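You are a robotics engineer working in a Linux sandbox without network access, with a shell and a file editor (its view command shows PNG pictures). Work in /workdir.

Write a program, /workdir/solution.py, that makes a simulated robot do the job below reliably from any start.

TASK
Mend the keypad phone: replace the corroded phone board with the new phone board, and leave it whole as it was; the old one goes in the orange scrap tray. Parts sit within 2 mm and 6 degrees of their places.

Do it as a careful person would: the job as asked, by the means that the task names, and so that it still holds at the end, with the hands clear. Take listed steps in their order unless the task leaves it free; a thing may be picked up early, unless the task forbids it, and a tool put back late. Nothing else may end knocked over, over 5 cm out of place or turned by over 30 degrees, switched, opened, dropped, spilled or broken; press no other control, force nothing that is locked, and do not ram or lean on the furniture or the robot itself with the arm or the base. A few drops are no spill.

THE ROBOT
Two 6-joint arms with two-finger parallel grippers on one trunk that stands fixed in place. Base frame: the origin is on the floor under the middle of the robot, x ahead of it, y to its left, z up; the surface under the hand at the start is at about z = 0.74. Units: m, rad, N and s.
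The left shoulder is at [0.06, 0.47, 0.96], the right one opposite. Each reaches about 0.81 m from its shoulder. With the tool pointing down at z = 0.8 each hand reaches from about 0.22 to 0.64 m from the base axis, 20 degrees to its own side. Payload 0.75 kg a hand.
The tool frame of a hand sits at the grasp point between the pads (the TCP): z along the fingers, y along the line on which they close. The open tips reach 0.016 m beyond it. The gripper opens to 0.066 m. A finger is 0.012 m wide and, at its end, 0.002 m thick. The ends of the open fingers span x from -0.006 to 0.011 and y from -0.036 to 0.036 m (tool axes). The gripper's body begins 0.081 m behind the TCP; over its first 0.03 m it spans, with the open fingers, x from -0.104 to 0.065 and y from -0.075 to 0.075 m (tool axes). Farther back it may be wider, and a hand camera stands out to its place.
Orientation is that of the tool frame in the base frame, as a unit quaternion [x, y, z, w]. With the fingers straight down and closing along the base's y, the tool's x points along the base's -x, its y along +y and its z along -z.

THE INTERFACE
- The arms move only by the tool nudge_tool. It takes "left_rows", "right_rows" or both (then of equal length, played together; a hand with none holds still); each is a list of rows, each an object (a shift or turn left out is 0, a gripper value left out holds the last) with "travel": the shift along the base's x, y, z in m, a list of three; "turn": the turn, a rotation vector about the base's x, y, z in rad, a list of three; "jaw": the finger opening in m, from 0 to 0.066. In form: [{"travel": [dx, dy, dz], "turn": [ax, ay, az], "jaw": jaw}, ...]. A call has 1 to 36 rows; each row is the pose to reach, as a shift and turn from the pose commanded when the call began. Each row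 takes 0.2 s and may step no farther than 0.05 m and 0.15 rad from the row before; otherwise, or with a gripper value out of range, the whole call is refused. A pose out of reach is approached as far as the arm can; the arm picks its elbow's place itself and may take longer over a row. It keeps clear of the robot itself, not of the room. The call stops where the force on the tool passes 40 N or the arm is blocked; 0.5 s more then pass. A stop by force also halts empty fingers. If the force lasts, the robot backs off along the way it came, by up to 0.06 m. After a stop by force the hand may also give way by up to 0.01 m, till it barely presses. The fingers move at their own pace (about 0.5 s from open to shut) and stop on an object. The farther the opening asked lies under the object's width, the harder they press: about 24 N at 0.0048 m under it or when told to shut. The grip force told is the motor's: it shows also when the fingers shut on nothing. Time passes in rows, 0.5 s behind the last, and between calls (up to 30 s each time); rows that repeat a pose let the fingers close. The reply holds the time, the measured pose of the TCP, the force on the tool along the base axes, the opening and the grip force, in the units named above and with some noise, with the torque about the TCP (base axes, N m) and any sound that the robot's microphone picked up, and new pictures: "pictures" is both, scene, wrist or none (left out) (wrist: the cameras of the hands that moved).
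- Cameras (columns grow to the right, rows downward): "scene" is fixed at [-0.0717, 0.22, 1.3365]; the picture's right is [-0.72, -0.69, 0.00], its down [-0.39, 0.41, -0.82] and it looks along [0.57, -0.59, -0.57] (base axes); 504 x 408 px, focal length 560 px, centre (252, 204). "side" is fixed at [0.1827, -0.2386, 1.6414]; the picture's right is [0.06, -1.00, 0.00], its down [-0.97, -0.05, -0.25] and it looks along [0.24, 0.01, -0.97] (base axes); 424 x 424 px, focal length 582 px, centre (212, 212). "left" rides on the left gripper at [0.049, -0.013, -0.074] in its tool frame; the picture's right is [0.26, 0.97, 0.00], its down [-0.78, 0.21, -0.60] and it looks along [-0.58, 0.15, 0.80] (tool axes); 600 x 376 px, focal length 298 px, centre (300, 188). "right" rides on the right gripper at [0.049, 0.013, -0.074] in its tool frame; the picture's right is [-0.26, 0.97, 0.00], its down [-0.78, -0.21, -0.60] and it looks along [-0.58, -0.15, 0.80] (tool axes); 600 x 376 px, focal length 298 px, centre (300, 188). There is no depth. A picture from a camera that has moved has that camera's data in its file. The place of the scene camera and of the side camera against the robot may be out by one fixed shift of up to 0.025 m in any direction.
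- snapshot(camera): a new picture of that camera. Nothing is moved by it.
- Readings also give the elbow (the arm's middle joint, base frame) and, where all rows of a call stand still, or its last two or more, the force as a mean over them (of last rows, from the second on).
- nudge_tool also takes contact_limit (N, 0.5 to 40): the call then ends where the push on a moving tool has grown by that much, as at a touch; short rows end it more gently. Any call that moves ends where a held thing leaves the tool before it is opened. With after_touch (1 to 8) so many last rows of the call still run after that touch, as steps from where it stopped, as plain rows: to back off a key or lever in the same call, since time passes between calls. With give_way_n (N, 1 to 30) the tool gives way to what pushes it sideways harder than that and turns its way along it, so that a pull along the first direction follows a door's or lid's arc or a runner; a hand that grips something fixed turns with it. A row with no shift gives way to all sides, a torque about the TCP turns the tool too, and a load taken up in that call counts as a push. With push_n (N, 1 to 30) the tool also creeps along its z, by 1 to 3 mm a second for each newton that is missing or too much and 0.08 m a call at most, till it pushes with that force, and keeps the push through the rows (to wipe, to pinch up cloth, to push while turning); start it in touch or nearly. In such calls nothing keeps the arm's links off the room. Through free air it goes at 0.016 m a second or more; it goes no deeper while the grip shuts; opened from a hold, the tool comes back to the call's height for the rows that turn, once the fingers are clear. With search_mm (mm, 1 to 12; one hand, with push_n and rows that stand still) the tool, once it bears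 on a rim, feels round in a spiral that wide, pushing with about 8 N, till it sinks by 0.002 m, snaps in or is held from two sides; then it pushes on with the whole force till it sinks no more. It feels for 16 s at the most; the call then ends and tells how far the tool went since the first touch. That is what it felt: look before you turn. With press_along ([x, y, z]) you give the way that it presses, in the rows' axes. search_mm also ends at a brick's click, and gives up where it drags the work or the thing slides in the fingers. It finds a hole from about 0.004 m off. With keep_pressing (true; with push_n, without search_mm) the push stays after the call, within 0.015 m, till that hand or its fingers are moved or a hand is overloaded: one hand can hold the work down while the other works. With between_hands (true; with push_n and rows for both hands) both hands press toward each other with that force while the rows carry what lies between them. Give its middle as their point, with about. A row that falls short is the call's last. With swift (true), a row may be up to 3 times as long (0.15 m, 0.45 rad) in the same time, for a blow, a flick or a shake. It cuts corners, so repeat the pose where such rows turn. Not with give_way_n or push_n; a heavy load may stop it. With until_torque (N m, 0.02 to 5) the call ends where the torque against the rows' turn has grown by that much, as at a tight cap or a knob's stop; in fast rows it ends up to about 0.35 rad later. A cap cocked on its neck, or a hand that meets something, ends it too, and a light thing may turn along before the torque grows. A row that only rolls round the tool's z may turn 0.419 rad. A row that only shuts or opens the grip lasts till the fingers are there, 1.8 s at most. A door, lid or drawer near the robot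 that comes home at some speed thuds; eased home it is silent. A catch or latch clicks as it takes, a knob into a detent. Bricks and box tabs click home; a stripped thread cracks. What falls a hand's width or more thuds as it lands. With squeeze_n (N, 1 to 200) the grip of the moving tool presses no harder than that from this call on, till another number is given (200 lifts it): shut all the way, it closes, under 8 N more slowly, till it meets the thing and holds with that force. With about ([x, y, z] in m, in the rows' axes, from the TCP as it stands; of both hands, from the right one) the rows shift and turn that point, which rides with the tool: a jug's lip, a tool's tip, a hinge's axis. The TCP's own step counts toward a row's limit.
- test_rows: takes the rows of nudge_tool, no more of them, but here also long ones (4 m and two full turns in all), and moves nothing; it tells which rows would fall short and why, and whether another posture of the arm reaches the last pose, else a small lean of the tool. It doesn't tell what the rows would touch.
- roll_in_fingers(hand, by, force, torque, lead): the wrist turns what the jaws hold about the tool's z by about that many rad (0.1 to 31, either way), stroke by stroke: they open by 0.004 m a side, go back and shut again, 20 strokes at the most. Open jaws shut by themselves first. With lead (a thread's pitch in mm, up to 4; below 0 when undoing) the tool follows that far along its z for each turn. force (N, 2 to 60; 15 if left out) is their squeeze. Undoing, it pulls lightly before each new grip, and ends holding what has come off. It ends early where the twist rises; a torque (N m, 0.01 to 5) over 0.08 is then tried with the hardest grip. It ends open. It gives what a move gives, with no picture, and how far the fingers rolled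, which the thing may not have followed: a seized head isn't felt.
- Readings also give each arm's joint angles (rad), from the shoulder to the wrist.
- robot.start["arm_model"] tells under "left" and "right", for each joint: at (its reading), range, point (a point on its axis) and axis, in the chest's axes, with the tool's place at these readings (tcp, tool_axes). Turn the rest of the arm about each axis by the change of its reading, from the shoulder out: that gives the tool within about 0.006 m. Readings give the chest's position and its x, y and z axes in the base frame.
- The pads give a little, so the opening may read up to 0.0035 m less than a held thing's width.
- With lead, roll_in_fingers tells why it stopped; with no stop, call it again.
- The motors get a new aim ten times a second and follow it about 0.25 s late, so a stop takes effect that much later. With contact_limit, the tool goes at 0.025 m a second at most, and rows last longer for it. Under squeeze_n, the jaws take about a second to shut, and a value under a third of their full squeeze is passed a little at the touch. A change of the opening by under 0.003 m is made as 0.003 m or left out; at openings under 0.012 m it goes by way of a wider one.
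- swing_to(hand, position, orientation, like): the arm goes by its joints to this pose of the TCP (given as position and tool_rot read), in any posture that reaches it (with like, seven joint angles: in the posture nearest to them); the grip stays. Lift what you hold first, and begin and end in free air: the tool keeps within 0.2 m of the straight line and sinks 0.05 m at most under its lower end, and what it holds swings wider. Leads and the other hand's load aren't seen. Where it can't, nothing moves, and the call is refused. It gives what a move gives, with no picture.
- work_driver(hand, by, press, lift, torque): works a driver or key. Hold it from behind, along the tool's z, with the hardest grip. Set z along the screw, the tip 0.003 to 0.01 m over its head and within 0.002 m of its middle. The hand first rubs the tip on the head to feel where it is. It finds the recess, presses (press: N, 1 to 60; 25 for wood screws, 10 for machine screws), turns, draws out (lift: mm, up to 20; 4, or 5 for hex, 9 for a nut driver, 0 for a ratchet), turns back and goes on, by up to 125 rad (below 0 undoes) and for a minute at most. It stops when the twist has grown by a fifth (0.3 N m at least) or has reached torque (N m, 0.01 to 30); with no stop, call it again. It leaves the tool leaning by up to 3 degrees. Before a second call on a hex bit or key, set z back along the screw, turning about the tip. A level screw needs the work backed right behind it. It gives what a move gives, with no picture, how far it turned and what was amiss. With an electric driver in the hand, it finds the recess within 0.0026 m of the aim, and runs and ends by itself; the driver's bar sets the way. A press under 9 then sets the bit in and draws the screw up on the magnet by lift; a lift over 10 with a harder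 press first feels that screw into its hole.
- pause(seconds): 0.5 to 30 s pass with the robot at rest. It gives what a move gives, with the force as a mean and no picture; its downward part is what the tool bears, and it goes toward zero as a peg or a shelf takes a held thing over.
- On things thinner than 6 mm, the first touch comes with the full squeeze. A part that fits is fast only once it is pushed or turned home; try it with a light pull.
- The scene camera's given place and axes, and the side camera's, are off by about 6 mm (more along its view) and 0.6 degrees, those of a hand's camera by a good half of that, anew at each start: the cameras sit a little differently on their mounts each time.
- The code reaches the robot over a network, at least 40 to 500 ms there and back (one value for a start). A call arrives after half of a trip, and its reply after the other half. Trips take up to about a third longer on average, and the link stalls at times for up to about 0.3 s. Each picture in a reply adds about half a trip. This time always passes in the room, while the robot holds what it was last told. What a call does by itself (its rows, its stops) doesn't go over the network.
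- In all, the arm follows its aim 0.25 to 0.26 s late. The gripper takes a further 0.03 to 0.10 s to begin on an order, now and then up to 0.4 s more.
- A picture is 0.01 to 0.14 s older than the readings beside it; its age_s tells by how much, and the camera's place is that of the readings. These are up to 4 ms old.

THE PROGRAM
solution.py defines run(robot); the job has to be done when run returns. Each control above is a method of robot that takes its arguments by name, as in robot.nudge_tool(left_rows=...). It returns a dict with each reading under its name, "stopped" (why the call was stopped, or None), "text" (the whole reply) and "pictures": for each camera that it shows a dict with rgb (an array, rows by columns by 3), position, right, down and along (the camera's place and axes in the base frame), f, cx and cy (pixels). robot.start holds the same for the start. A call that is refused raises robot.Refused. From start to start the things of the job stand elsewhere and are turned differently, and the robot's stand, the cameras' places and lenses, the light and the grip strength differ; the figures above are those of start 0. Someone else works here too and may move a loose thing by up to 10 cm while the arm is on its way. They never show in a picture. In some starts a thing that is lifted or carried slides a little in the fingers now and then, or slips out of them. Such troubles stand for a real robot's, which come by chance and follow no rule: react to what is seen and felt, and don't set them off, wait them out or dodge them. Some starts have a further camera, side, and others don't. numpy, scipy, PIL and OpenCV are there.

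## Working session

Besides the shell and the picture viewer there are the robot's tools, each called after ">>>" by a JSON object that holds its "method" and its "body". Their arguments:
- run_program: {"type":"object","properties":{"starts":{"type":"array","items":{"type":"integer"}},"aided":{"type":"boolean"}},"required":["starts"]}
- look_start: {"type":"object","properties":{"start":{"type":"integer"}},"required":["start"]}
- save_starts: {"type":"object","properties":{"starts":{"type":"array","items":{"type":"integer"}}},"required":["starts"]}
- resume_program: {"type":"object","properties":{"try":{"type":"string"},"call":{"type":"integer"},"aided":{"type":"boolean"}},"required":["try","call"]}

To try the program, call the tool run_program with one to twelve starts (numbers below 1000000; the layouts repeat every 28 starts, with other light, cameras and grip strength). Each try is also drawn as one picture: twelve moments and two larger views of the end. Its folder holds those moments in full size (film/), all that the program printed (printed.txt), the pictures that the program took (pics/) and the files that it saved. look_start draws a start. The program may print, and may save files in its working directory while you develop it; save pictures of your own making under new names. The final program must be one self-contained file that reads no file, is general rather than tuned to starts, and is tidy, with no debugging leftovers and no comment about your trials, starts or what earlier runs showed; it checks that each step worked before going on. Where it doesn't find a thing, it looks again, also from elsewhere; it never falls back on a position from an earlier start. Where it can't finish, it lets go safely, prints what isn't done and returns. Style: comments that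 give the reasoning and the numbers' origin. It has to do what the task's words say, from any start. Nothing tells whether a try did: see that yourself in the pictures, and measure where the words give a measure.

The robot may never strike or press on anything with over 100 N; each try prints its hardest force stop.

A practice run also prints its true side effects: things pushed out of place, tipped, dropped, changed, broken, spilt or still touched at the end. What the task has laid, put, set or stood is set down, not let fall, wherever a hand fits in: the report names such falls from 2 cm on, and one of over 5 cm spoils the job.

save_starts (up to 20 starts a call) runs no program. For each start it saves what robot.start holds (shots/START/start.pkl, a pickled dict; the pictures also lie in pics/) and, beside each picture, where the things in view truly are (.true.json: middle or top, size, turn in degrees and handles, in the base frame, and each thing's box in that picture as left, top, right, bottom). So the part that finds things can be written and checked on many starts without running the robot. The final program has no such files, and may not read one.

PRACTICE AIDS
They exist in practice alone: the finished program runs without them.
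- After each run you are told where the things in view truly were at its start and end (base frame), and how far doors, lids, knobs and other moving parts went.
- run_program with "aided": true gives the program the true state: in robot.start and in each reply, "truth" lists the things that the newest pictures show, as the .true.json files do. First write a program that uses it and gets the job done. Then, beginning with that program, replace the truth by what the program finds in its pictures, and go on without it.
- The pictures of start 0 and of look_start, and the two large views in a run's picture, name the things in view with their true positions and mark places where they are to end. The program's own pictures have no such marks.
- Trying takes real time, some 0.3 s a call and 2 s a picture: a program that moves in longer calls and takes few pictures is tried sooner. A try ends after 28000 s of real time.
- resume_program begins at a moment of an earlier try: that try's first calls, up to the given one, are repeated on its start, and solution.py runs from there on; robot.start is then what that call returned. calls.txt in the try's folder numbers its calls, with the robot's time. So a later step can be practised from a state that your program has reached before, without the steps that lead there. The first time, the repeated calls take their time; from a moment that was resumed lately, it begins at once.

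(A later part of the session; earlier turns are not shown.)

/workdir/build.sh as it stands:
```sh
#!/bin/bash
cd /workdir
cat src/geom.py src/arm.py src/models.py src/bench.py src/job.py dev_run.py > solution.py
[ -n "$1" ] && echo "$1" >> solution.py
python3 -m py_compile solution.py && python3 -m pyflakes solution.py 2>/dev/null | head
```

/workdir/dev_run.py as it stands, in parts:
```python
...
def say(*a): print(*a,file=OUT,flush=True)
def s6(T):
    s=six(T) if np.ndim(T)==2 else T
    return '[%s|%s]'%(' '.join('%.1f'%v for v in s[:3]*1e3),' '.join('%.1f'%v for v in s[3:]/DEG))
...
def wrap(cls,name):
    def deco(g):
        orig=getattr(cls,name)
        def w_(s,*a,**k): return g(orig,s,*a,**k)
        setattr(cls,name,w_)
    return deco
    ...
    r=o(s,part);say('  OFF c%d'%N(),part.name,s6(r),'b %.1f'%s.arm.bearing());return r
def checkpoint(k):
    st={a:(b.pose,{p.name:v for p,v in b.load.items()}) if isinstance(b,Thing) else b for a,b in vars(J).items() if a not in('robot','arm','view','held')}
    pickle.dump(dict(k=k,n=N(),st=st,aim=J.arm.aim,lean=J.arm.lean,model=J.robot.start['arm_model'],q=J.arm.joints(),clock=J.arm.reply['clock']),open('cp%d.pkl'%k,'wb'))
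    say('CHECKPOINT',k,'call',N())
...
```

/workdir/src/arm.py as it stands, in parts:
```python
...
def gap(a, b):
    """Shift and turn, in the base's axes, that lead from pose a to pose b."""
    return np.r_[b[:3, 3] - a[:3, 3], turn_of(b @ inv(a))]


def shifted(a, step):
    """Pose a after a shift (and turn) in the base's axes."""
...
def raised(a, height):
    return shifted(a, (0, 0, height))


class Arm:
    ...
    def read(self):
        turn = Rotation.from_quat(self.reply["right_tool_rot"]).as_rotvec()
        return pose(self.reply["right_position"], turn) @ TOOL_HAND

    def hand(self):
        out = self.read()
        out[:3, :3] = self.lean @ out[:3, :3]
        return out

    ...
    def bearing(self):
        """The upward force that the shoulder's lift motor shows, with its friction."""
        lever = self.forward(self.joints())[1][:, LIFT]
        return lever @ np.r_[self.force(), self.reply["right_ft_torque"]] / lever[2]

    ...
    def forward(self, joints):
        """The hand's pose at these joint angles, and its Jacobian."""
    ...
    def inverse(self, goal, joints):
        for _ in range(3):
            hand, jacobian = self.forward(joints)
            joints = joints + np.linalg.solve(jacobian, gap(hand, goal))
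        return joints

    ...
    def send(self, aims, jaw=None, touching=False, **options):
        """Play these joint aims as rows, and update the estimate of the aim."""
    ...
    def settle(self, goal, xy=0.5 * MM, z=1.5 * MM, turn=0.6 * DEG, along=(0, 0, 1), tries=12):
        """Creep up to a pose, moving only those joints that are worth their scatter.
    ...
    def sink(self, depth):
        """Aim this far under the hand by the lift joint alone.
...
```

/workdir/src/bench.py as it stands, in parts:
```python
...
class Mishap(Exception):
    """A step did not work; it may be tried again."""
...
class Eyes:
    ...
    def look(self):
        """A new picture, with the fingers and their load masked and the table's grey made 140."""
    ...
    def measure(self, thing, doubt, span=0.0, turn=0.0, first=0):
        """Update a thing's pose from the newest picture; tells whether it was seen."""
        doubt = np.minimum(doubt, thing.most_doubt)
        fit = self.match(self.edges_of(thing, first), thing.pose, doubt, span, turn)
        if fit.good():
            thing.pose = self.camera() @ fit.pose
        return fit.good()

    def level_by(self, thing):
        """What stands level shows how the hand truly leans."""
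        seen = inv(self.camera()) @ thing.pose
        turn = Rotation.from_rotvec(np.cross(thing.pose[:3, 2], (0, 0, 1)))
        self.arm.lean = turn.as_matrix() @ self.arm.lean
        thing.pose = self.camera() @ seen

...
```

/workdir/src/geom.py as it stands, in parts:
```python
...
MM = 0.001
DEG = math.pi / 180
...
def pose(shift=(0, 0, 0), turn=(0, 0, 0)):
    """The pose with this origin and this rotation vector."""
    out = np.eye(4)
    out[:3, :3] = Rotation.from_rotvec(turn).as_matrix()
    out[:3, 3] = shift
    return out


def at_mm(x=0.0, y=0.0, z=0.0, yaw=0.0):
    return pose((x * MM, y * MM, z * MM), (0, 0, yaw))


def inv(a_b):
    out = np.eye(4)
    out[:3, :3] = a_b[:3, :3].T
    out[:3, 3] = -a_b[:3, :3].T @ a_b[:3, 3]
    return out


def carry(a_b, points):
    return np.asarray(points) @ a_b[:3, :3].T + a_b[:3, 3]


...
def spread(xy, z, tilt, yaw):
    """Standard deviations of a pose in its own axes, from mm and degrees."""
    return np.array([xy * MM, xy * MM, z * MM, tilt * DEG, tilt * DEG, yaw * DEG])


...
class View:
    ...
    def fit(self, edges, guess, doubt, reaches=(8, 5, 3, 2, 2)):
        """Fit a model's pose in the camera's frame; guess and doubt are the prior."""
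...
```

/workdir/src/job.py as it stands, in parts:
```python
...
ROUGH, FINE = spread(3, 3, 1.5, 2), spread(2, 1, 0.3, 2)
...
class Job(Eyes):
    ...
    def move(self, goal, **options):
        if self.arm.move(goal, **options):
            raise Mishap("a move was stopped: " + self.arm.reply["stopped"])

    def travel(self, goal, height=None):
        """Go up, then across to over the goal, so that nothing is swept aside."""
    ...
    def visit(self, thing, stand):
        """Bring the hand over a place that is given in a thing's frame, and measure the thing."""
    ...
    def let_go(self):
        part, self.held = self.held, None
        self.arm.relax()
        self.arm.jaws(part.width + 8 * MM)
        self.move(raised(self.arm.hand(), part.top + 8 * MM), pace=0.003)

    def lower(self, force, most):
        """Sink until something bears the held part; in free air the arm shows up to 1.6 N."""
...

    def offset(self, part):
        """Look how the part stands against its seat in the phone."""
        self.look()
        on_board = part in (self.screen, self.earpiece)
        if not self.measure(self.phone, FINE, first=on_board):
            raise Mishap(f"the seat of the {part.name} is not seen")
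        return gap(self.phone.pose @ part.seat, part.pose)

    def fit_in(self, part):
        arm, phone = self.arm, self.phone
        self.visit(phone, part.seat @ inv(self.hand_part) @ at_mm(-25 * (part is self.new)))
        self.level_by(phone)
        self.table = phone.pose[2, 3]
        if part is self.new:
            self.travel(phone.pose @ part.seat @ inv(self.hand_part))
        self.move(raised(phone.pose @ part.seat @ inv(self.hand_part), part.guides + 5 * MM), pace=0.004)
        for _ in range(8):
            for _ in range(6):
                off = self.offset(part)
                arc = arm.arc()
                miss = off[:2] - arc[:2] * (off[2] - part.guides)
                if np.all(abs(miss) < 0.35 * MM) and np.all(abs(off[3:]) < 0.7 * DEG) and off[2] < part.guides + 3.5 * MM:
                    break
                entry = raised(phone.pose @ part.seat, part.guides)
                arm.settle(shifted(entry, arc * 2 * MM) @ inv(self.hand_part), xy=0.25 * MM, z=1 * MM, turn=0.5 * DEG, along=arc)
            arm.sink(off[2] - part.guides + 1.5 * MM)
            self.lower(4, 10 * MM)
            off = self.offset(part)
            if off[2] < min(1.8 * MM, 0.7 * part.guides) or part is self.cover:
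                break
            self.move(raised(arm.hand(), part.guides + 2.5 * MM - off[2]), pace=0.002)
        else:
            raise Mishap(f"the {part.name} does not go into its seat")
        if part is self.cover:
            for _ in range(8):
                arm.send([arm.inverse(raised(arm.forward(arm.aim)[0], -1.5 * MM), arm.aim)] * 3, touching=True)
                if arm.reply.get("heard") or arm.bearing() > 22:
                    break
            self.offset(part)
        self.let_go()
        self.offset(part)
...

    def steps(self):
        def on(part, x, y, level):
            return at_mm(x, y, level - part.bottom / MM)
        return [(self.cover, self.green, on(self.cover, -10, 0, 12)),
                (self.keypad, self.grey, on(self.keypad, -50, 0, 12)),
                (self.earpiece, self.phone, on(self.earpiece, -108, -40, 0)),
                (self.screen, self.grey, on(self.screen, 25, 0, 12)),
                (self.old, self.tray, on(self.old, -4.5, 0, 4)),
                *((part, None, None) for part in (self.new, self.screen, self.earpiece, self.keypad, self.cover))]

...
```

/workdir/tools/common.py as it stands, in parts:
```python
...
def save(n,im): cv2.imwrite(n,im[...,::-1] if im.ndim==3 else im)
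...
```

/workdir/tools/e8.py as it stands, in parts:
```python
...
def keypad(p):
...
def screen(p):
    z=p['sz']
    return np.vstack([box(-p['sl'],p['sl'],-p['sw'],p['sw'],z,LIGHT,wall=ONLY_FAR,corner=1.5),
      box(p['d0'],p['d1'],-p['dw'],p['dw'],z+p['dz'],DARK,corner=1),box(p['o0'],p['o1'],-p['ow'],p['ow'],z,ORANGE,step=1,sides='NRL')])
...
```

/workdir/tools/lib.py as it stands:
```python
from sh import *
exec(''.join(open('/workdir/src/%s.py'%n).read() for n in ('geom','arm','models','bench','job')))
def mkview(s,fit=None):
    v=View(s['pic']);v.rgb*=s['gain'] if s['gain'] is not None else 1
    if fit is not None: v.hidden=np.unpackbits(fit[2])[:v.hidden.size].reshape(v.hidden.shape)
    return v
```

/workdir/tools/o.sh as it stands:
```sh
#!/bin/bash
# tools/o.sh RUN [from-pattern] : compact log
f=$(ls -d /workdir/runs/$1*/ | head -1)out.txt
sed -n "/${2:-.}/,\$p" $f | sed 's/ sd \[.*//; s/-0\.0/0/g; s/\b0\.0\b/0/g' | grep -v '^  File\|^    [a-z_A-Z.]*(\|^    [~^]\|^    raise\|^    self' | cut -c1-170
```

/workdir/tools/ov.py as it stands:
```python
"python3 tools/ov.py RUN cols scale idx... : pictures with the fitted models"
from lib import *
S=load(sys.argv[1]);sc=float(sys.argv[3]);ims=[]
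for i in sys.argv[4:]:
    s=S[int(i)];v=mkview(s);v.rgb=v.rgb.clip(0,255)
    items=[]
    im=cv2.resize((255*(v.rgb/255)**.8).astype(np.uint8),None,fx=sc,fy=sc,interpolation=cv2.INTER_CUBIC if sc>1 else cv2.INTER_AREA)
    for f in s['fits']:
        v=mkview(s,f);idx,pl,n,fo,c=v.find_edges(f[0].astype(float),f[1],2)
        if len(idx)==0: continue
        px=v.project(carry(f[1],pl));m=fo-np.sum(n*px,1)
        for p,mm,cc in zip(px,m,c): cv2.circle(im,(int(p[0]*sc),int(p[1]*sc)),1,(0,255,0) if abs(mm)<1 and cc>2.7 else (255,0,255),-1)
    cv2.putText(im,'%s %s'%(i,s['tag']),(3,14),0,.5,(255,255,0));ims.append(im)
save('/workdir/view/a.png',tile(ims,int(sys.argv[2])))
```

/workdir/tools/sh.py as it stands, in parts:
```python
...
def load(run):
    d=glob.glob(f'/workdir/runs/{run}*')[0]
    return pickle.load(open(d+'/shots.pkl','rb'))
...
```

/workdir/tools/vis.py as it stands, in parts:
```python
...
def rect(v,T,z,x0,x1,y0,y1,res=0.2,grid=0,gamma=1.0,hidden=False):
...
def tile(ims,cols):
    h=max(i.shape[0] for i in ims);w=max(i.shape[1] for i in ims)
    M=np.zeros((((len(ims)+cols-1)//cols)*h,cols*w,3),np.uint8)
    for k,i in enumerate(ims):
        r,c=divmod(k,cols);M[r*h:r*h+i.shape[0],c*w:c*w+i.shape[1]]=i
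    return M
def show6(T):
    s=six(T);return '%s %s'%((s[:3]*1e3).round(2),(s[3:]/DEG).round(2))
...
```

```bash
cd /workdir && tools/o.sh 019 "STEP 5" | grep -v "move c.*travel" | sed -n '14,200p' | cut -c1-150
```

```text
  #4 c204 measure<visit<fit_in phone 126 0.94  d [1.3 -2.1 0.8|-0.9 0.4 0.3] hand [18.7 -0.1 53.3|3.2 -0.7 -0.8]
    move c206 move<fit_in [0.3 -1.9 -8.0|-0.2 0.3 -0.5] err [-0.1 -1.4 -0.8|-0.2 0.3 -0.2] b 0.2 w 42.3
  #5 c207 check_hold<look<offset new board 219 0.85  d [0 0 0|0 -0.1 0] hand [-0.7 0.1 -0.3|2.4 -0.3 0]
  #5 c207 measure<offset<fit_in phone 60 0.95  d [-0.6 1.4 -0.2|0 0 0] hand [-4.8 -2.8 44.8|2.2 -0.1 -0.3]
  OFF c207 new board [0.5 -2.8 8.8|-0.2 0.2 -0.2] b 0.2
    settle 3 calls [-0.2 -3.2 2.3|-0.2 0.2 -0.2] -> [0.2 0.1 0.4|0.1 0.1 0.1] b -0.8
  #6 c211 check_hold<look<offset new board 220 0.85  d [0 0 0|0 0 0] hand [-0.7 0.1 -0.3|2.5 -0.3 0]
  #6 c211 measure<offset<fit_in phone 78 0.97  d [0.4 -0.2 -0.3|0.1 0 0.1] hand [-4.6 0.9 43.2|2.5 -0.2 0]
  OFF c211 new board [0.5 0.8 7.3|0 0.1 0] b -0.8
    settle 12 calls [-0.2 0.4 0.8|0 0.1 0] -> [-0.2 -0.1 0.3|-0.6 0.4 -0.1] b 0.6
  #7 c224 check_hold<look<offset new board 219 0.85  d [0 0 0|0 0 0] hand [-0.7 0.1 -0.4|2.5 -0.3 0]
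  #7 c224 measure<offset<fit_in phone 82 1.00  d [-0.2 0.3 0|0 0 0] hand [-4.4 0.1 42.8|1.9 0.2 -0.1]
  OFF c224 new board [0.8 0.1 6.9|-0.6 0.4 -0.1] b 0.6
    settle 12 calls [0.1 -0.3 0.4|-0.6 0.4 -0.1] -> [-0.5 -0.2 -0.3|-0.8 0.6 -0.3] b -0.9
  #8 c237 check_hold<look<offset new board 224 0.87  d [0 0 0|0 0 0] hand [-0.7 0.1 -0.3|2.5 -0.3 0]
  #8 c237 measure<offset<fit_in phone 78 0.96  d [0.1 -0.2 0.2|0 0 -0.1] hand [-5.0 0.5 41.9|1.7 0.4 -0.3]
  OFF c237 new board [0.1 0.4 6.0|-0.8 0.7 -0.2] b -0.9
    settle 12 calls [-0.6 0 -0.5|-0.8 0.7 -0.2] -> [0 0 0.9|-0.7 0.2 -0.3] b -0.3
  #9 c250 check_hold<look<offset new board 219 0.85  d [0 0 0|0 0 0] hand [-0.7 0.1 -0.4|2.5 -0.3 0]
  #9 c250 measure<offset<fit_in phone 81 1.00  d [0.3 0.2 0|0 0 0] hand [-4.8 0.3 43.4|1.8 0 -0.3]
  OFF c250 new board [0.4 0.2 7.4|-0.8 0.2 -0.2] b -0.3
    settle 12 calls [-0.3 -0.2 0.9|-0.8 0.2 -0.2] -> [-0.1 -0.2 0.1|-0.8 0.4 0] b 0.4
  #10 c263 check_hold<look<offset new board 219 0.85  d [0 0 0|0 0 0] hand [-0.7 0.1 -0.4|2.5 -0.3 0]
  #10 c263 measure<offset<fit_in phone 82 1.00  d [-0.6 -0.1 0.1|-0.1 0.1 0] hand [-4.1 0.4 42.5|1.8 0 -0.1]
  OFF c263 new board [1.1 0.3 6.5|-0.7 0.3 0] b 0.4
    settle 12 calls [0.4 -0.1 0.1|-0.7 0.3 0] -> [0.6 0.8 1.1|-0.6 0.3 0] b -0.1
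    sink c276 3.5 [-2.0 -1.1 -5.6|-0.2 0.7 0] b 0.3 [-0.91 -0.51  0.71]
    sink c277 1.5 [0.1 -0.1 -1.1|0 0 0] b 1.5 [ 0.3  -0.2   1.35]
    sink c278 1.9 [0 0.2 -1.4|0 0 0] b 1.8 [-0.39 -0.29  1.96]
    sink c279 2.0 [0.1 0 -0.1|0 0 0] b 5.8 [-0.95 -1.02  6.53]
  #11 c280 check_hold<look<offset new board 243 0.94  d [0.2 0 0.4|0 -1.3 0.1] hand [-0.9 0.1 -0.8|2.6 1.0 -0.1]
  #11 c280 measure<offset<fit_in phone 100 0.98  d [0.1 0.2 -0.3|0.1 0 0] hand [-5.8 0.3 35.5|1.6 0.7 -0.1]
  OFF c280 new board [-0.3 0.2 0|-0.9 -0.4 0.1] b 5.8
    jaws c282 [0.6 0.1 0.1|0 -0.1 0.1] w 51.2 g 0.2 b -0.1
    move c283 move<let_go<fit_in [0 0 12.7|0 0 0] err [0.7 0.3 0.1|-0.1 0.1 0] b -1.7 w 51.2
  #12 c284 measure<offset<fit_in phone 200 0.86  d [0.3 0.1 0.1|0.2 0 0.1] hand [-5.0 0.1 48.5|1.1 0.7 0]
  OFF c284 new board [-0.6 0.2 -0.1|-1.1 -0.4 0] b -1.7
  #12 c284 measure<fit_in new board 254 0.93  d [0.3 -0.6 0|0.3 -0.1 0] hand [-0.1 0.3 12.3|1.9 1.1 -0.1]
CHECKPOINT 6 call 285
STEP 6 screen
  #13 c288 measure<visit<pick screen 191 1.00  d [0 1.0 -0.3|0.4 -0.4 0] hand [-0.3 -0.2 58.9|0 -0.2 0.2]
    move c289 move<pick [0.2 0.3 -48.7|0 0.2 -0.2] err [-0.9 0.3 -0.8|0.1 0.4 -0.5] b 1.0 w 47.3
  #14 c290 measure<sight<pick screen 172 0.90  d [0.1 -0.1 -0.3|0 0 0.1] hand [-0.9 0.4 9.7|0.1 0.4 -0.5]
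    settle 0 calls [-0.9 0.4 1.5|0.1 0.4 -0.5] -> [-0.9 0.4 1.5|0.1 0.4 -0.5] b 1.0
    move c291 move<pick [0.9 -0.4 -8.2|-0.1 -0.4 0.5] err [0.1 -0.4 -0.6|-0.1 0.1 0.6] b 0.5 w 47.3
    settle 1 calls [0.1 -0.4 0.9|-0.1 0.1 0.6] -> [0.5 0.1 0|0.1 -0.3 -0.1] b 0.5
  #15 c294 measure<sight<pick screen 173 0.91  d [-0.2 -0.2 0.1|0 0 0.1] hand [-0.4 0.1 -0.2|0.1 -0.1 -0.2]
    jaws c295 [0.8 -0.4 0.4|-0.2 -0.2 0] w 37.2 g 13.1 b -0.2
    move c296 move<pick [0 0 4.0|0 0 0] err [-0.7 -1.1 -0.7|-0.2 0.3 0.1] b -1.6 w 37.2
    move c297 move<pick [0.7 1.1 4.7|0.2 -0.3 -0.1] err [0.3 0.9 0.6|0.2 -0.1 -0.2] b -1.2 w 37.2
  #16 c298 check_hold<look<pick screen 142 0.92  d [-0.5 -0.3 0.4|0.4 0.1 -0.1] hand [0.8 0 -0.2|-0.5 -0.5 -0.1]
  #17 c301 check_hold<look<visit screen 127 0.82  d [0.1 0 0.1|0.3 -0.2 -0.2] hand [0.7 -0.1 -0.3|-0.8 -0.3 0.1]
  #17 c301 measure<visit<fit_in phone 334 0.93  d [-0.7 -0.8 -0.6|0.6 0.1 0.1] hand [23.3 3.1 56.8|-1.6 -0.8 0.1]
    move c302 move<fit_in [-0.6 -3.1 -10.5|0.8 0.5 0] err [0 -0.1 -0.7|0.4 -0.2 0.1] b 1.0 w 37.2
  #18 c303 check_hold<look<offset screen 132 0.85  d [0 0 0|0 -0.1 0] hand [0.7 -0.1 -0.4|-0.8 -0.3 0.1]
  #18 c303 measure<offset<fit_in phone 219 0.90  d [0.1 -0.2 0|0 -0.2 -0.1] hand [22.6 0 45.7|-0.4 -0.3 0.2]
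  OFF c303 screen [0.1 0.1 5.8|0.4 -0.1 0.1] b 1.0
    settle 12 calls [-0.6 -0.3 2.3|0.4 -0.1 0.1] -> [0.3 1.2 0.1|0.9 -0.1 0] b -0.8
  #19 c316 check_hold<look<offset screen 135 0.87  d [0 0 0|0.1 0 0] hand [0.7 -0.1 -0.4|-1.0 -0.3 0.1]
  #19 c316 measure<offset<fit_in phone 222 0.95  d [-0.1 0 0.3|0 0 0] hand [23.7 1.5 43.2|0.1 -0.3 0.1]
  OFF c316 screen [1.1 1.6 3.4|1.0 0 -0.1] b -0.8
    settle 12 calls [0.4 1.2 -0.1|1.0 0 -0.1] -> [0.3 0.4 -0.2|0.6 0.1 0.1] b 0.5
  #20 c329 check_hold<look<offset screen 132 0.85  d [0 0 0|-0.1 0 0] hand [0.7 0 -0.3|-0.8 -0.3 0.1]
  #20 c329 measure<offset<fit_in phone 223 0.97  d [-0.1 0 -0.4|0 -0.1 0] hand [23.7 0.6 43.4|-0.3 -0.1 0.2]
  OFF c329 screen [1.1 0.7 3.6|0.5 0.2 0.1] b 0.5
    settle 12 calls [0.4 0.4 0.1|0.5 0.2 0.1] -> [0.6 0 0.6|0.4 0.5 0.2] b 0.5
  #21 c342 check_hold<look<offset screen 142 0.92  d [-0.1 0 -0.2|-0.2 0.2 0] hand [0.8 0 -0.2|-0.6 -0.5 0.1]
  #21 c342 measure<offset<fit_in phone 223 0.97  d [0.4 -0.1 0.3|0 0 0] hand [23.4 0.4 43.7|-0.4 0.1 0.3]
  OFF c342 screen [0.8 0.4 3.6|0.2 0.6 0.2] b 0.5
    sink c343 3.6 [-1.1 -0.5 -3.9|0 0.3 0] b 3.0 [-1.62 -1.03  3.46]
    sink c344 1.5 [0 0 -0.1|0 0 0] b 4.8 [-1.98 -0.73  5.31]
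  #22 c345 check_hold<look<offset screen 142 0.92  d [0 0 0|0.1 -0.1 0] hand [0.8 0 -0.2|-0.7 -0.3 0.1]
  #22 c345 measure<offset<fit_in phone 229 0.96  d [-0.3 0 -0.1|0 0 0] hand [22.6 -0.1 39.7|-0.4 0.4 0.3]
  OFF c345 screen [0 0 -0.3|0.3 0.8 0.3] b 4.8
    jaws c347 [1.5 0.6 -0.2|0.1 -0.5 0] w 46.2 g 0.1 b 0.1
    move c348 move<let_go<fit_in [0 0 12.2|0 0 0] err [-0.3 -0.4 -2.2|-0.2 0.4 -0.2] b -1.5 w 46.2
  #23 c349 measure<offset<fit_in phone 271 0.82  d [0.3 -0.3 0.1|0 -0.1 0.1] hand [23.5 -0.1 49.5|-0.6 0.6 0]
  OFF c349 screen [-0.3 0.2 -0.4|0.3 0.8 0.1] b -1.5
  #23 c349 measure<fit_in screen 173 0.91  d [0.1 -0.6 -0.2|0 -0.1 0] hand [1.8 0.2 9.9|-1.0 -0.1 -0.1]
CHECKPOINT 7 call 350
STEP 7 earpiece
  #24 c353 measure<visit<pick earpiece 48 1.00  d [0.5 -0.2 0|0 0 0] hand [-0.6 0.4 67.7|0.4 -0.8 -0.1]
    move c354 move<pick [-0.1 -0.6 -58.9|-0.4 0.8 0.1] err [-0.8 -0.7 0.4|-0.2 0.2 -0.1] b 0.6 w 25.5
  #25 c355 measure<sight<pick earpiece 48 1.00  d [-0.5 0.3 0|0 0 0.1] hand [-0.4 -1.0 9.2|-0.2 0.2 -0.2]
    settle 1 calls [-0.3 -0.9 2.4|-0.2 0.2 -0.2] -> [-0.1 -0.6 0.1|0 0.2 0.1] b 0.1
    move c357 move<pick [0.1 0.6 -5.4|0 -0.2 -0.1] err [0.4 0.4 0.2|-0.3 0 0.1] b -0.2 w 25.5
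    settle 6 calls [0.4 0.4 1.7|-0.3 0 0.1] -> [-0.4 -0.1 -0.2|-0.2 0 -0.1] b 0.2
  #26 c365 measure<sight<pick earpiece 48 1.00  d [0.2 0.1 0|0 0 0] hand [-0.8 -0.3 -0.2|-0.2 0 -0.1]
    jaws c366 [0 0 0|0 0 0.1] w 15.5 g 8.9 b -0.1
    move c367 move<pick [0 0 4.0|0 0 0] err [-2.1 -1.3 -1.4|-0.4 0.6 0] b -1.2 w 15.5
    move c368 move<pick [2.1 1.3 5.4|0.4 -0.6 0] err [-0.4 -0.8 -0.4|-0.2 0.1 0] b -1.5 w 15.5
  #27 c369 check_hold<look<pick earpiece 44 1.00  d [0.2 -0.2 0|0 0 0] hand [-1.1 -0.1 -0.2|-0.2 0 0]
  #28 c372 check_hold<look<visit earpiece 44 1.00  d [0 0 0|0 0 0] hand [-1.1 -0.1 -0.2|-0.2 0 0]
  #28 c372 measure<visit<fit_in phone 305 0.94  d [-0.4 -1.4 -0.5|0.1 0.2 0] hand [50.5 1.0 57.6|-0.1 -0.2 0]
    move c373 move<fit_in [-0.8 -1.1 -8.9|0 0.2 0] err [0 1.1 0|0 -0.2 0] b 1.1 w 15.5
  #29 c374 check_hold<look<offset earpiece 44 1.00  d [0 0 0|0 0 0] hand [-1.1 -0.1 -0.2|-0.2 0 0]
  #29 c374 measure<offset<fit_in phone 199 0.98  d [0.2 0.5 -0.1|-0.1 0 0] hand [49.5 0.5 48.8|-0.1 -0.2 0]
  OFF c374 earpiece [-0.1 0.5 7.2|0.1 -0.2 0] b 1.1
    settle 4 calls [-0.7 0.2 3.2|0.1 -0.2 0] -> [0 0.2 0.2|0.1 -0.3 -0.3] b -0.9
  #30 c379 check_hold<look<offset earpiece 44 1.00  d [0 0 0|0 0 0] hand [-1.1 -0.1 -0.1|-0.2 0 0]
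  #30 c379 measure<offset<fit_in phone 200 0.94  d [-0.1 -0.4 0.3|0 0 0] hand [50.4 0.8 45.4|-0.1 -0.2 -0.4]
  OFF c379 earpiece [0.8 0.9 3.8|0.1 -0.3 -0.4] b -0.9
    settle 7 calls [0.1 0.5 -0.2|0.1 -0.3 -0.4] -> [-0.2 0.2 0.2|0 0.1 0.1] b 0.4
  #31 c387 check_hold<look<offset earpiece 44 1.00  d [0 0 0|0 0 0] hand [-1.0 -0.1 -0.1|-0.2 0 0]
  #31 c387 measure<offset<fit_in phone 200 0.94  d [-0.1 0.2 -0.2|0 0 0] hand [50.2 0.3 46.0|-0.1 0.1 0.1]
  OFF c387 earpiece [0.5 0.4 4.4|0 0 0.1] b 0.4
    sink c388 3.9 [-0.7 -0.2 -4.3|-0.1 0.3 0] b 1.3 [-1.36 -0.76  2.01]
    sink c389 1.5 [0.2 0.1 -0.1|-0.1 0 0] b 4.7 [-3.69 -2.16  6.18]
  #32 c390 check_hold<look<offset earpiece 44 1.00  d [0 0 0|0 0 0] hand [-1.0 -0.1 -0.1|-0.2 0 0.1]
  #32 c390 measure<offset<fit_in phone 198 0.94  d [-0.1 0.1 0|0 0.1 0] hand [49.7 0 41.7|-0.3 0.3 0.1]
  OFF c390 earpiece [0.1 0.1 0|-0.2 0.3 0] b 4.7
    jaws c392 [0.3 0.1 0.2|0 0 0] w 24.5 g 0.1 b -0.8
    move c393 move<let_go<fit_in [0 0 10.8|0 0 0] err [0.6 0.5 -1.2|0 0.1 0] b -1.8 w 24.5
  #33 c394 measure<offset<fit_in phone 292 0.85  d [-0.1 -0.2 0|0 -0.1 0] hand [51.0 0.8 51.6|-0.3 0.5 0.1]
  OFF c394 earpiece [0.2 0.2 -0.1|-0.1 0.4 0] b -1.8
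  #33 c394 measure<fit_in earpiece 48 1.00  d [0.2 -0.1 0|0 0 0] hand [-0.2 0.6 9.9|-0.1 0.1 0]
CHECKPOINT 8 call 395
STEP 8 keypad
  #34 c401 measure<visit<pick keypad 270 0.96  d [-0.2 -0.3 0.2|0.6 0.2 0] hand [1.3 -1.2 55.8|-1.2 -0.5 -0.3]
    move c402 move<pick [-2.0 1.8 -45.4|1.2 0.5 0.3] err [0.9 0.3 0.3|-0.1 -0.4 -0.1] b 1.1 w 43.5
  #35 c403 measure<sight<pick keypad 282 0.95  d [0.5 -0.1 -0.7|0 0 0] hand [0.3 0.5 11.3|-0.1 -0.4 -0.1]
    settle 2 calls [0.4 0.3 2.9|-0.1 -0.4 -0.1] -> [-0.9 -0.2 -0.3|0.1 0.1 0.1] b 0.1
    move c406 move<pick [0.9 0.2 -6.6|-0.1 -0.1 -0.1] err [-1.1 -0.2 -0.9|0 0.2 0] b -0.4 w 43.5
    settle 3 calls [-1.1 -0.2 0.6|0 0.2 0] -> [0.4 0.3 0.3|0.2 -0.3 -0.2] b 1.7
  #36 c411 measure<sight<pick keypad 281 0.97  d [0 0.1 0.1|-0.1 0 0] hand [0.3 -0.9 0.2|-0.1 -0.3 -0.1]
    jaws c412 [-0.2 0.6 -0.1|0.2 0 -0.1] w 34.3 g 13.5 b 0.1
    move c413 move<pick [0 0 4.0|0 0 0] err [-1.3 -0.6 -1.4|-0.1 0.2 0.1] b -0.7 w 34.3
    move c414 move<pick [1.3 0.6 5.4|0.1 -0.2 -0.1] err [-2.8 -1.1 -1.9|-0.2 0.7 0.1] b -2.1 w 34.3
  #37 c415 check_hold<look<pick keypad 231 0.95  d [-0.9 -0.3 0.4|-0.8 0 -0.2] hand [1.1 0 -0.3|1.0 -0.3 0]
  #38 c418 check_hold<look<visit keypad 239 0.98  d [0 0 0|0 -0.1 0] hand [1.1 0 -0.3|1.0 -0.3 0]
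  #38 c418 measure<visit<fit_in phone 242 0.81  d [-1.2 3.7 0.4|0.7 0.7 0] hand [-26.8 -3.7 58.1|0.4 -1.3 -0.1]
    move c419 move<fit_in [-1.3 3.7 -8.2|0.5 1.1 0.2] err [0.7 2.3 0.2|0.6 -0.1 0.1] b -0.8 w 34.3
  #39 c420 check_hold<look<offset keypad 238 0.98  d [0 0 0|-0.1 0.2 0] hand [1.1 0 -0.3|1.1 -0.4 0]
  #39 c420 measure<offset<fit_in phone 284 0.83  d [0.4 0.1 0.1|0.1 -0.1 -0.1] hand [-27.5 2.3 50.0|1.5 -0.3 0.2]
  OFF c420 keypad [0.3 2.3 8.1|0.3 0.1 0.2] b -0.8
    settle 8 calls [-0.3 1.9 3.1|0.3 0.1 0.2] -> [0.2 0 -0.1|-0.2 0 0.1] b 0.7
  #40 c429 check_hold<look<offset keypad 235 0.97  d [0 0 0|0 0 0] hand [1.1 0 -0.3|1.1 -0.4 0]
  #40 c429 measure<offset<fit_in phone 297 0.85  d [-0.1 -0.1 0.2|-0.4 0 -0.2] hand [-26.9 0.2 46.7|1.2 -0.4 0.3]
  OFF c429 keypad [1.0 0.2 4.8|0.1 0.1 0.2] b 0.7
    settle 2 calls [0.3 -0.2 -0.2|0.1 0.1 0.2] -> [0.1 -0.1 -0.2|0.2 0.1 0.3] b -0.4
  #41 c432 check_hold<look<offset keypad 234 0.96  d [0 0 0|0 0 0] hand [1.1 0 -0.3|1.2 -0.4 0]
  #41 c432 measure<offset<fit_in phone 293 0.83  d [-0.1 0 0|-0.1 0 0] hand [-27.0 0.2 46.8|1.4 -0.4 0.3]
  OFF c432 keypad [0.9 0.3 4.8|0.2 0.1 0.3] b -0.4
    sink c433 3.3 [0 0.5 -2.1|0 0.1 0] b 1.5 [-0.11 -0.1   1.72]
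    sink c434 1.5 [-0.2 0 -0.4|0 0.1 0] b 2.7 [-2.17 -0.61  3.5 ]
    sink c435 2.6 [-0.3 -0.1 -0.3|0 0 0.1] b 2.9 [-2.12 -0.52  3.81]
    sink c436 3.8 [-0.7 -0.1 -2.0|-0.1 0.2 0] b 3.9 [-1.59 -0.69  4.21]
    sink c437 3.3 [0 0.1 0|0 0 0] b 6.5 [-1.6  -0.94  7.21]
  #42 c438 check_hold<look<offset keypad 244 1.00  d [0 0 0.2|0.2 -2.5 -0.1] hand [1.1 0 -0.5|0.9 2.0 0.1]
  #42 c438 measure<offset<fit_in phone 321 0.85  d [-0.1 0.3 -0.4|0.1 0 0.1] hand [-28.2 0.5 42.4|1.2 0.1 0.3]
  OFF c438 keypad [-0.3 0.5 0.6|0.4 -1.9 0.2] b 6.5
    jaws c440 [0.5 -0.3 0|0 -0.2 0] w 43.2 g 0 b 0.3
    move c441 move<let_go<fit_in [0 0 12.4|0 0 0] err [0.2 -0.2 -0.9|-0.2 0.3 0.1] b -1.7 w 43.2
  #43 c442 measure<offset<fit_in phone 446 0.63 BAD d [-0.4 -0.5 -0.4|-0.2 0.1 -0.2] hand [-27.2 0.3 54.4|1.3 0.2 0.5]
Traceback (most recent call last):
<run_path>.Mishap: the seat of the keypad is not seen
```

```bash
cd /workdir && cat tools/sh.py; python3 tools/ov.py 019_start0 2 1.4 41 42 43 33
```

```text
from vis import *
import glob
def load(run):
    d=glob.glob(f'/workdir/runs/{run}*')[0]
    return pickle.load(open(d+'/shots.pkl','rb'))
if __name__=='__main__':
    S=load(sys.argv[1])
    if len(sys.argv)==2: print([(i,s['tag'],s['call']) for i,s in enumerate(S)])
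    else:
        ims=[]
        for i in sys.argv[4:]:
            im=S[int(i)]['pic']['rgb'];sc=float(sys.argv[3]);im=cv2.resize((255*(im/255)**.8).astype(np.uint8),None,fx=sc,fy=sc,interpolation=cv2.INTER_CUBIC if sc>1 else cv2.INTER_AREA)
            cv2.putText(im,'%s %s'%(i,S[int(i)]['tag']),(3,14),0,.5,(255,255,0));ims.append(im)
        save('/workdir/view/a.png',tile(ims,int(sys.argv[2])))
```

View /workdir/view/a.png

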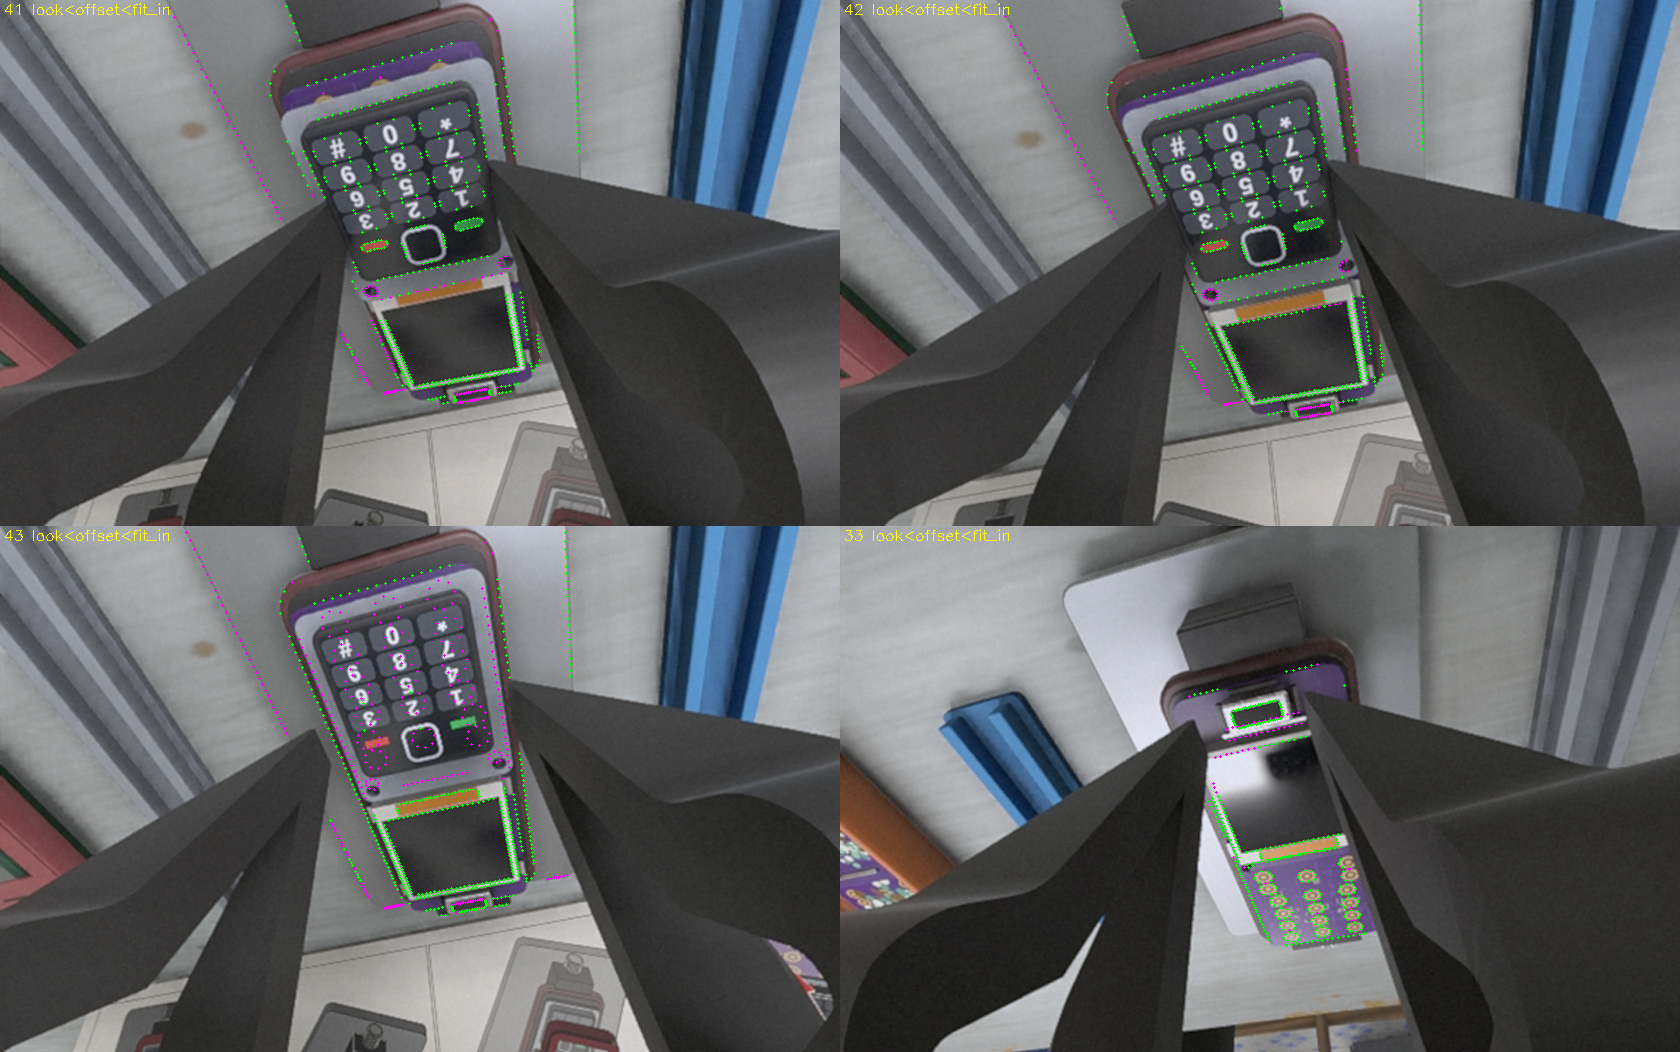

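```bash
cd /workdir && ls runs; python3 tools/sh.py 011 | cut -c1-1500; grep -n "keypad" runs/011_start0/out.txt | cut -c1-170 | head; cat tools/vis.py | head -40
```

```text
003_start0
004_start0
005_start0
005_start3
005_start7
006_start0
007_start0
008_start4
009_start4
010_start0
011_start0
012_start0
013_start0
014_start1
014_start2
014_start5
014_start6
015_start0
016_start0
017_start0
018_start0
019_start0
[(0, 'look<survey<prepare', 3), (1, 'look<survey<prepare', 5), (2, 'look<visit<pick', 9), (3, 'look<pick', 11), (4, 'look<pick', 15), (5, 'look<pick', 20), (6, 'look<visit<park', 23), (7, 'look<park', 25), (8, 'look<park', 33), (9, 'look<visit<pick', 37), (10, 'look<pick', 39), (11, 'look<pick', 45), (12, 'look<pick', 50), (13, 'look<visit<park', 53), (14, 'look<park', 55), (15, 'look<park', 65), (16, 'look<visit<pick', 72), (17, 'look<pick', 74), (18, 'look<pick', 80)]
41:STEP 1 keypad
46:  #10 c39 measure<pick keypad 289 0.98  d [0.0 0.2 -0.1|0.1 0.1 0.1] hand [0.7 -0.8 10.5|-0.3 -0.4 0.1] sd [0.1 0.0 0.1|0.2 0.2 0.1] 0.1s
50:  #11 c45 measure<pick keypad 282 0.98  d [0.1 -0.0 0.1|0.1 0.0 -0.1] hand [0.4 -0.1 -0.1|-0.0 -0.5 -0.2] sd [0.1 0.0 0.1|0.2 0.2 0.1] 0.0s
54:  #12 c50 check_hold<look<pick keypad 239 0.97  d [-0.5 0.1 -0.1|0.1 0.3 0.1] hand [-0.2 -0.0 -0.1|-0.0 -0.4 -0.3] sd [0.1 0.0 0.1|0.3 0.3 0.2] 0.0s
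57:  #13 c53 check_hold<look<visit keypad 235 0.96  d [0.0 -0.0 -0.0|-0.0 -0.0 -0.0] hand [-0.3 0.0 -0.1|0.0 -0.4 -0.3] sd [0.1 0.0 0.2|0.3 0.3 0.2] 0.0s
60:  #14 c55 check_hold<look<park keypad 239 0.97  d [-0.0 0.0 0.0|0.1 0.1 0.0] hand [-0.2 -0.0 -0.1|-0.0 -0.4 -0.3] sd [0.1 0.0 0.2|0.3 0.2 0.1] 0.0s
69:  #15 c65 measure<park keypad 281 0.96  d [-0.8 0.1 0.2|0.8 -1.0 -0.1] hand [-1.5 -0.2 12.0|-0.9 1.0 -0.3] sd [0.1 0.0 0.2|0.3 0.3 0.1] 0.1s
import sys;sys.path[:0]=['/workdir/src','/workdir/tools']
from geom import *
from common import Kin,save,pickle,json,Rot
np.set_printoptions(suppress=True,linewidth=200,precision=2)
def rect(v,T,z,x0,x1,y0,y1,res=0.2,grid=0,gamma=1.0,hidden=False):
    "ortho picture in thing frame (mm), x up, y left"
    xs=x1-(np.arange(round((x1-x0)/res))+.5)*res;ys=y1-(np.arange(round((y1-y0)/res))+.5)*res
    X=np.stack(list(np.meshgrid(xs,ys,indexing='ij'))+[np.full((len(xs),len(ys)),z)],-1)*MM
    uv=(v.project(carry(T,X))-.5).astype(np.float32)
    im=cv2.remap(v.rgb,uv[...,0],uv[...,1],cv2.INTER_CUBIC).clip(0,255)
    if gamma!=1: im=255*(im/255)**gamma
    im=im.astype(np.uint8)
    if grid: ticks(im,x0,x1,y0,y1,res,grid)
    return im
def ticks(im,x0,x1,y0,y1,res,grid):
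    for x in np.arange(math.ceil(x0/grid)*grid,x1,grid):
        r=int((x1-x)/res);cv2.putText(im,'%g'%x,(0,r+4),0,0.38,(255,255,0),1)
        for y in np.arange(math.ceil(y0/grid)*grid,y1,grid):
            c=int((y1-y)/res);im[max(r-1,0):r+1,max(c-1,0):c+1]=(0,255,255)
    for y in np.arange(math.ceil(y0/grid)*grid,y1,grid):
        cv2.putText(im,'%g'%y,(int((y1-y)/res)-8,10),0,0.38,(255,255,0),1)
def overlay(v,items,s=2,gamma=0.8,crop=None):
    im=cv2.resize((255*(v.rgb/255)**gamma).astype(np.uint8),None,fx=s,fy=s,interpolation=cv2.INTER_CUBIC)
    cs,_=cv2.findContours(cv2.resize(v.hidden,None,fx=s,fy=s,interpolation=0),0,1);cv2.drawContours(im,cs,-1,(0,0,255),1)
    for it in items:
        e,T=it[:2];hid=v.hidden if len(it)<3 or it[2] is None else v.hidden|it[2]
        idx,pl,n,f,c=v.find_edges(e,T,2)
        if len(idx)==0: continue
        px=v.project(carry(T,pl));m=f-np.sum(n*px,1)
        for p,mm,cc in zip(px,m,c):
            cv2.circle(im,(int(p[0]*s),int(p[1]*s)),1,(0,255,0) if abs(mm)<1 and cc>2.7 else (255,0,255),-1)
    if crop: im=im[crop[1]*s:crop[3]*s,crop[0]*s:crop[2]*s]
    return im
def tile(ims,cols):
    h=max(i.shape[0] for i in ims);w=max(i.shape[1] for i in ims)
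    M=np.zeros((((len(ims)+cols-1)//cols)*h,cols*w,3),np.uint8)
    for k,i in enumerate(ims):
        r,c=divmod(k,cols);M[r*h:r*h+i.shape[0],c*w:c*w+i.shape[1]]=i
    return M
def show6(T):
```

```bash
cd /workdir && cat > tools/e30.py <<'E'
from lib import *
class R: start=pickle.load(open('/workdir/shots/0/start.pkl','rb'))
J=Job(R)
ims=[]
for run,i in (('011',10),('011',11),('019',42),('019',43)):
    s=load(run)[i];v=mkview(s)
    guess=[f for f in s['fits']][-1]
    # keypad pose
    if run=='011': T=guess[1]
    elif i==42: T=s['fits'][0][1]
    else: T=guess[1]@J.keypad.seat
    if i==43: v=mkview(s,guess)
    f=v.fit(J.keypad.edges,T,spread(2,2,3,2));T=f.pose
    P=T@inv(J.keypad.seat)
    fs=v.fit(J.screen.edges,P@J.screen.seat,spread(2,2,3,2))
    print(run,i,f.hits,f.share,fs.hits,fs.share,show6(inv(fs.pose@inv(J.screen.seat)@J.keypad.seat)@T))
    ims.append(rect(v,P,41,-16,12,-28,28,res=0.07,grid=5,gamma=0.7))
save('/workdir/view/a.png',tile(ims,2))
E
cd tools && python3 e30.py
```

```text
011 10 290 0.9797297297297297 191 1.0 [-0.25  0.03 -0.04] [ 0.25 -0.05  0.03]
011 11 290 0.9797297297297297 191 1.0 [-0.28  0.03  0.03] [0.25 0.01 0.04]
019 42 275 0.9290540540540541 156 0.8167539267015707 [-0.41  1.32  4.78] [-0.38  2.94 -0.32]
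019 43 295 0.9966216216216216 156 0.8167539267015707 [-0.26  1.62  5.34] [-0.85  3.81 -0.59]
```

View /workdir/view/a.png

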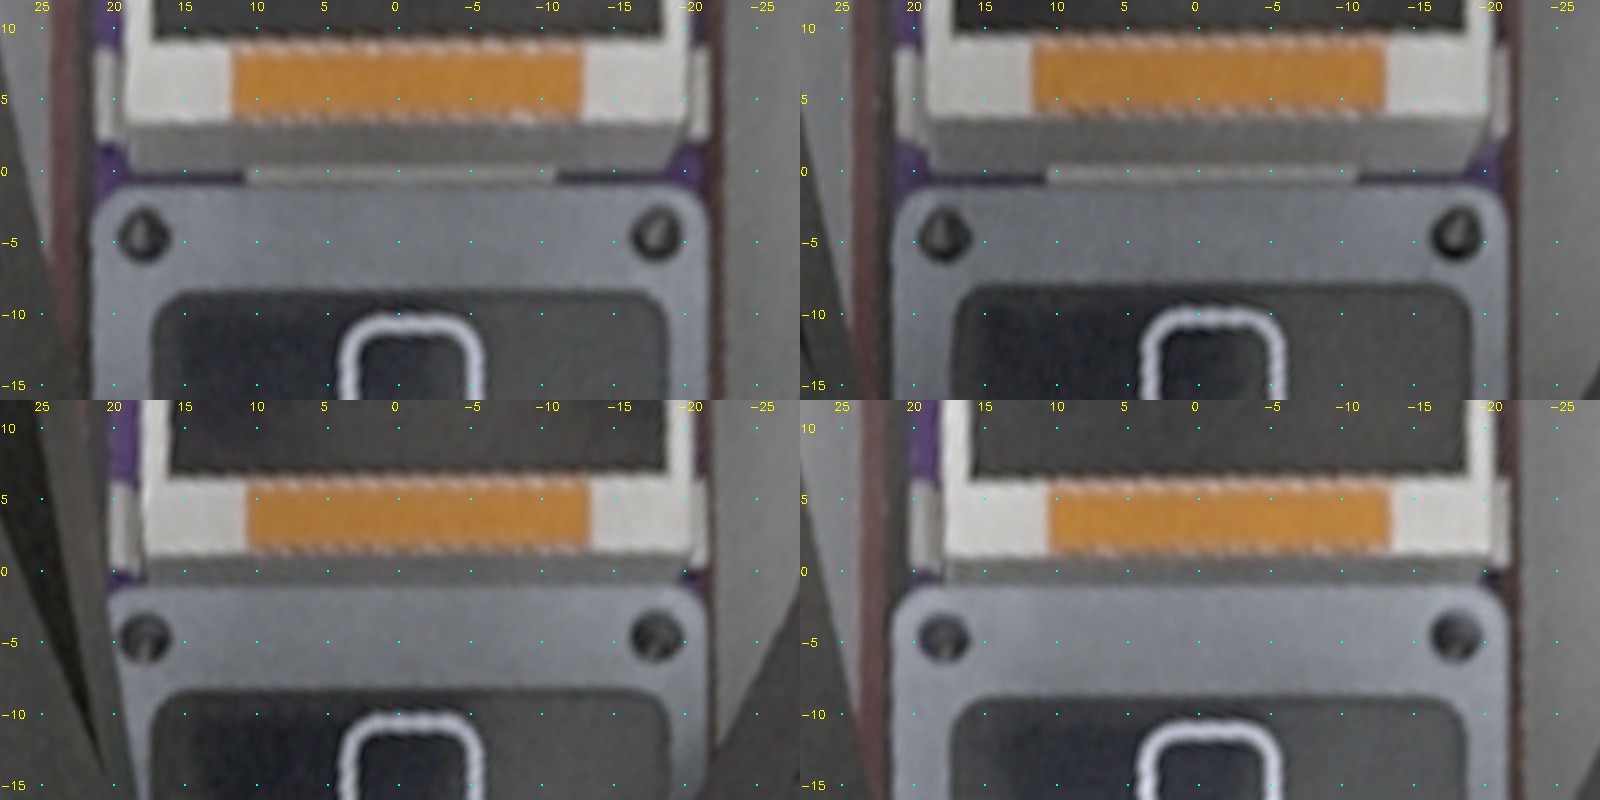

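```bash
cd /workdir && python3 - <<'E'
p='src/job.py';s=open(p).read()
a=s.index("    def offset(self, part):");b=s.index("    def steps(self):")
s=s[:a]+'''    def offset(self, part):
        """Look how the part stands against its seat in the phone."""
        self.look()
        on_board = part in (self.screen, self.earpiece, self.keypad)
        if not self.measure(self.phone, FINE, first=on_board):
            raise Mishap(f"the seat of the {part.name} is not seen")
        return gap(self.phone.pose @ part.seat, part.pose)

    def proud(self, part):
        """How far the highest corner of a part stands above where it belongs."""
        corners = carry(inv(self.phone.pose @ part.seat) @ part.pose, part.corners)
        return np.max(corners[:, 2] - part.corners[:, 2])

    def line_up(self, part, bias):
        """Hold the part 2 mm over its guides, on the arc that leads into them."""
        arm = self.arm
        for _ in range(5):
            self.offset(part)
            arc = arm.arc()
            entry = self.phone.pose @ part.seat @ at_mm(*bias, part.guides / MM)
            off = gap(entry, part.pose)
            if np.all(abs(off[:2] - arc[:2] * off[2]) < 0.4 * MM) and np.all(abs(off[3:]) < 1 * DEG) and off[2] < 3.5 * MM:
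                break
            goal = shifted(entry, arc * 2 * MM) @ inv(self.hand_part)
            arm.settle(goal, xy=1.5 * MM, turn=0.45 * DEG, along=arc, tries=4)
            arm.settle(goal, xy=0.25 * MM, z=1 * MM, turn=0.9 * DEG, along=arc)
        return gap(entry, arm.hand() @ self.hand_part)[2]

    def fit_in(self, part):
        arm, phone = self.arm, self.phone
        self.visit(phone, part.seat @ inv(self.hand_part) @ at_mm(-25 * (part is self.new)))
        self.level_by(phone)
        self.table = phone.pose[2, 3]
        if part is self.new:
            self.travel(phone.pose @ part.seat @ inv(self.hand_part))
        self.move(raised(phone.pose @ part.seat @ inv(self.hand_part), part.guides + 5 * MM), pace=0.004)
        for bias in ((0, 0), (0, 0), (0.6, 0), (-0.6, 0), (0, 0.6), (0, -0.6), (1.2, 0), (-1.2, 0)):
            height = self.line_up(part, np.add(bias, (-0.8 * (part is self.keypad), 0)))
            arm.sink(height + 1.5 * MM)
            self.lower(4, 10 * MM)
            off = self.offset(part)
            if self.proud(part) < (2.3 * MM if part is self.new else 1 * MM) or part is self.cover:
                break
            self.move(raised(arm.hand(), part.guides + 4 * MM - off[2]), pace=0.002)
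        else:
            raise Mishap(f"the {part.name} does not go into its seat")
        if part is self.cover:
            for _ in range(8):
                arm.send([arm.inverse(raised(arm.forward(arm.aim)[0], -1.5 * MM), arm.aim)] * 3, touching=True)
                self.offset(part)
                if arm.reply.get("heard") or arm.bearing() > 22:
                    break
        self.let_go()
        phone.load[part] = inv(phone.pose) @ part.pose
        self.look()
        self.measure(phone, FINE)
        part.pose = phone.pose @ phone.load[part]
        self.measure(part, spread(2, 1, 2, 2))
        self.proud(part)
        phone.load[part] = part.seat if part is self.new else inv(phone.pose) @ part.pose

'''+s[b:]
open(p,'w').write(s)
p='dev_run.py';s=open(p).read()
s=s.replace("def checkpoint(k):","""@wrap(Job,'proud')
def w_proud(o,s,part):
    r=o(s,part);say('  PROUD %.2f'%(r*1e3),part.name,s6(inv(s.phone.pose@part.seat)@part.pose));return r
def checkpoint(k):""")
open(p,'w').write(s)
E
./build.sh
```

```text
(no output)
```

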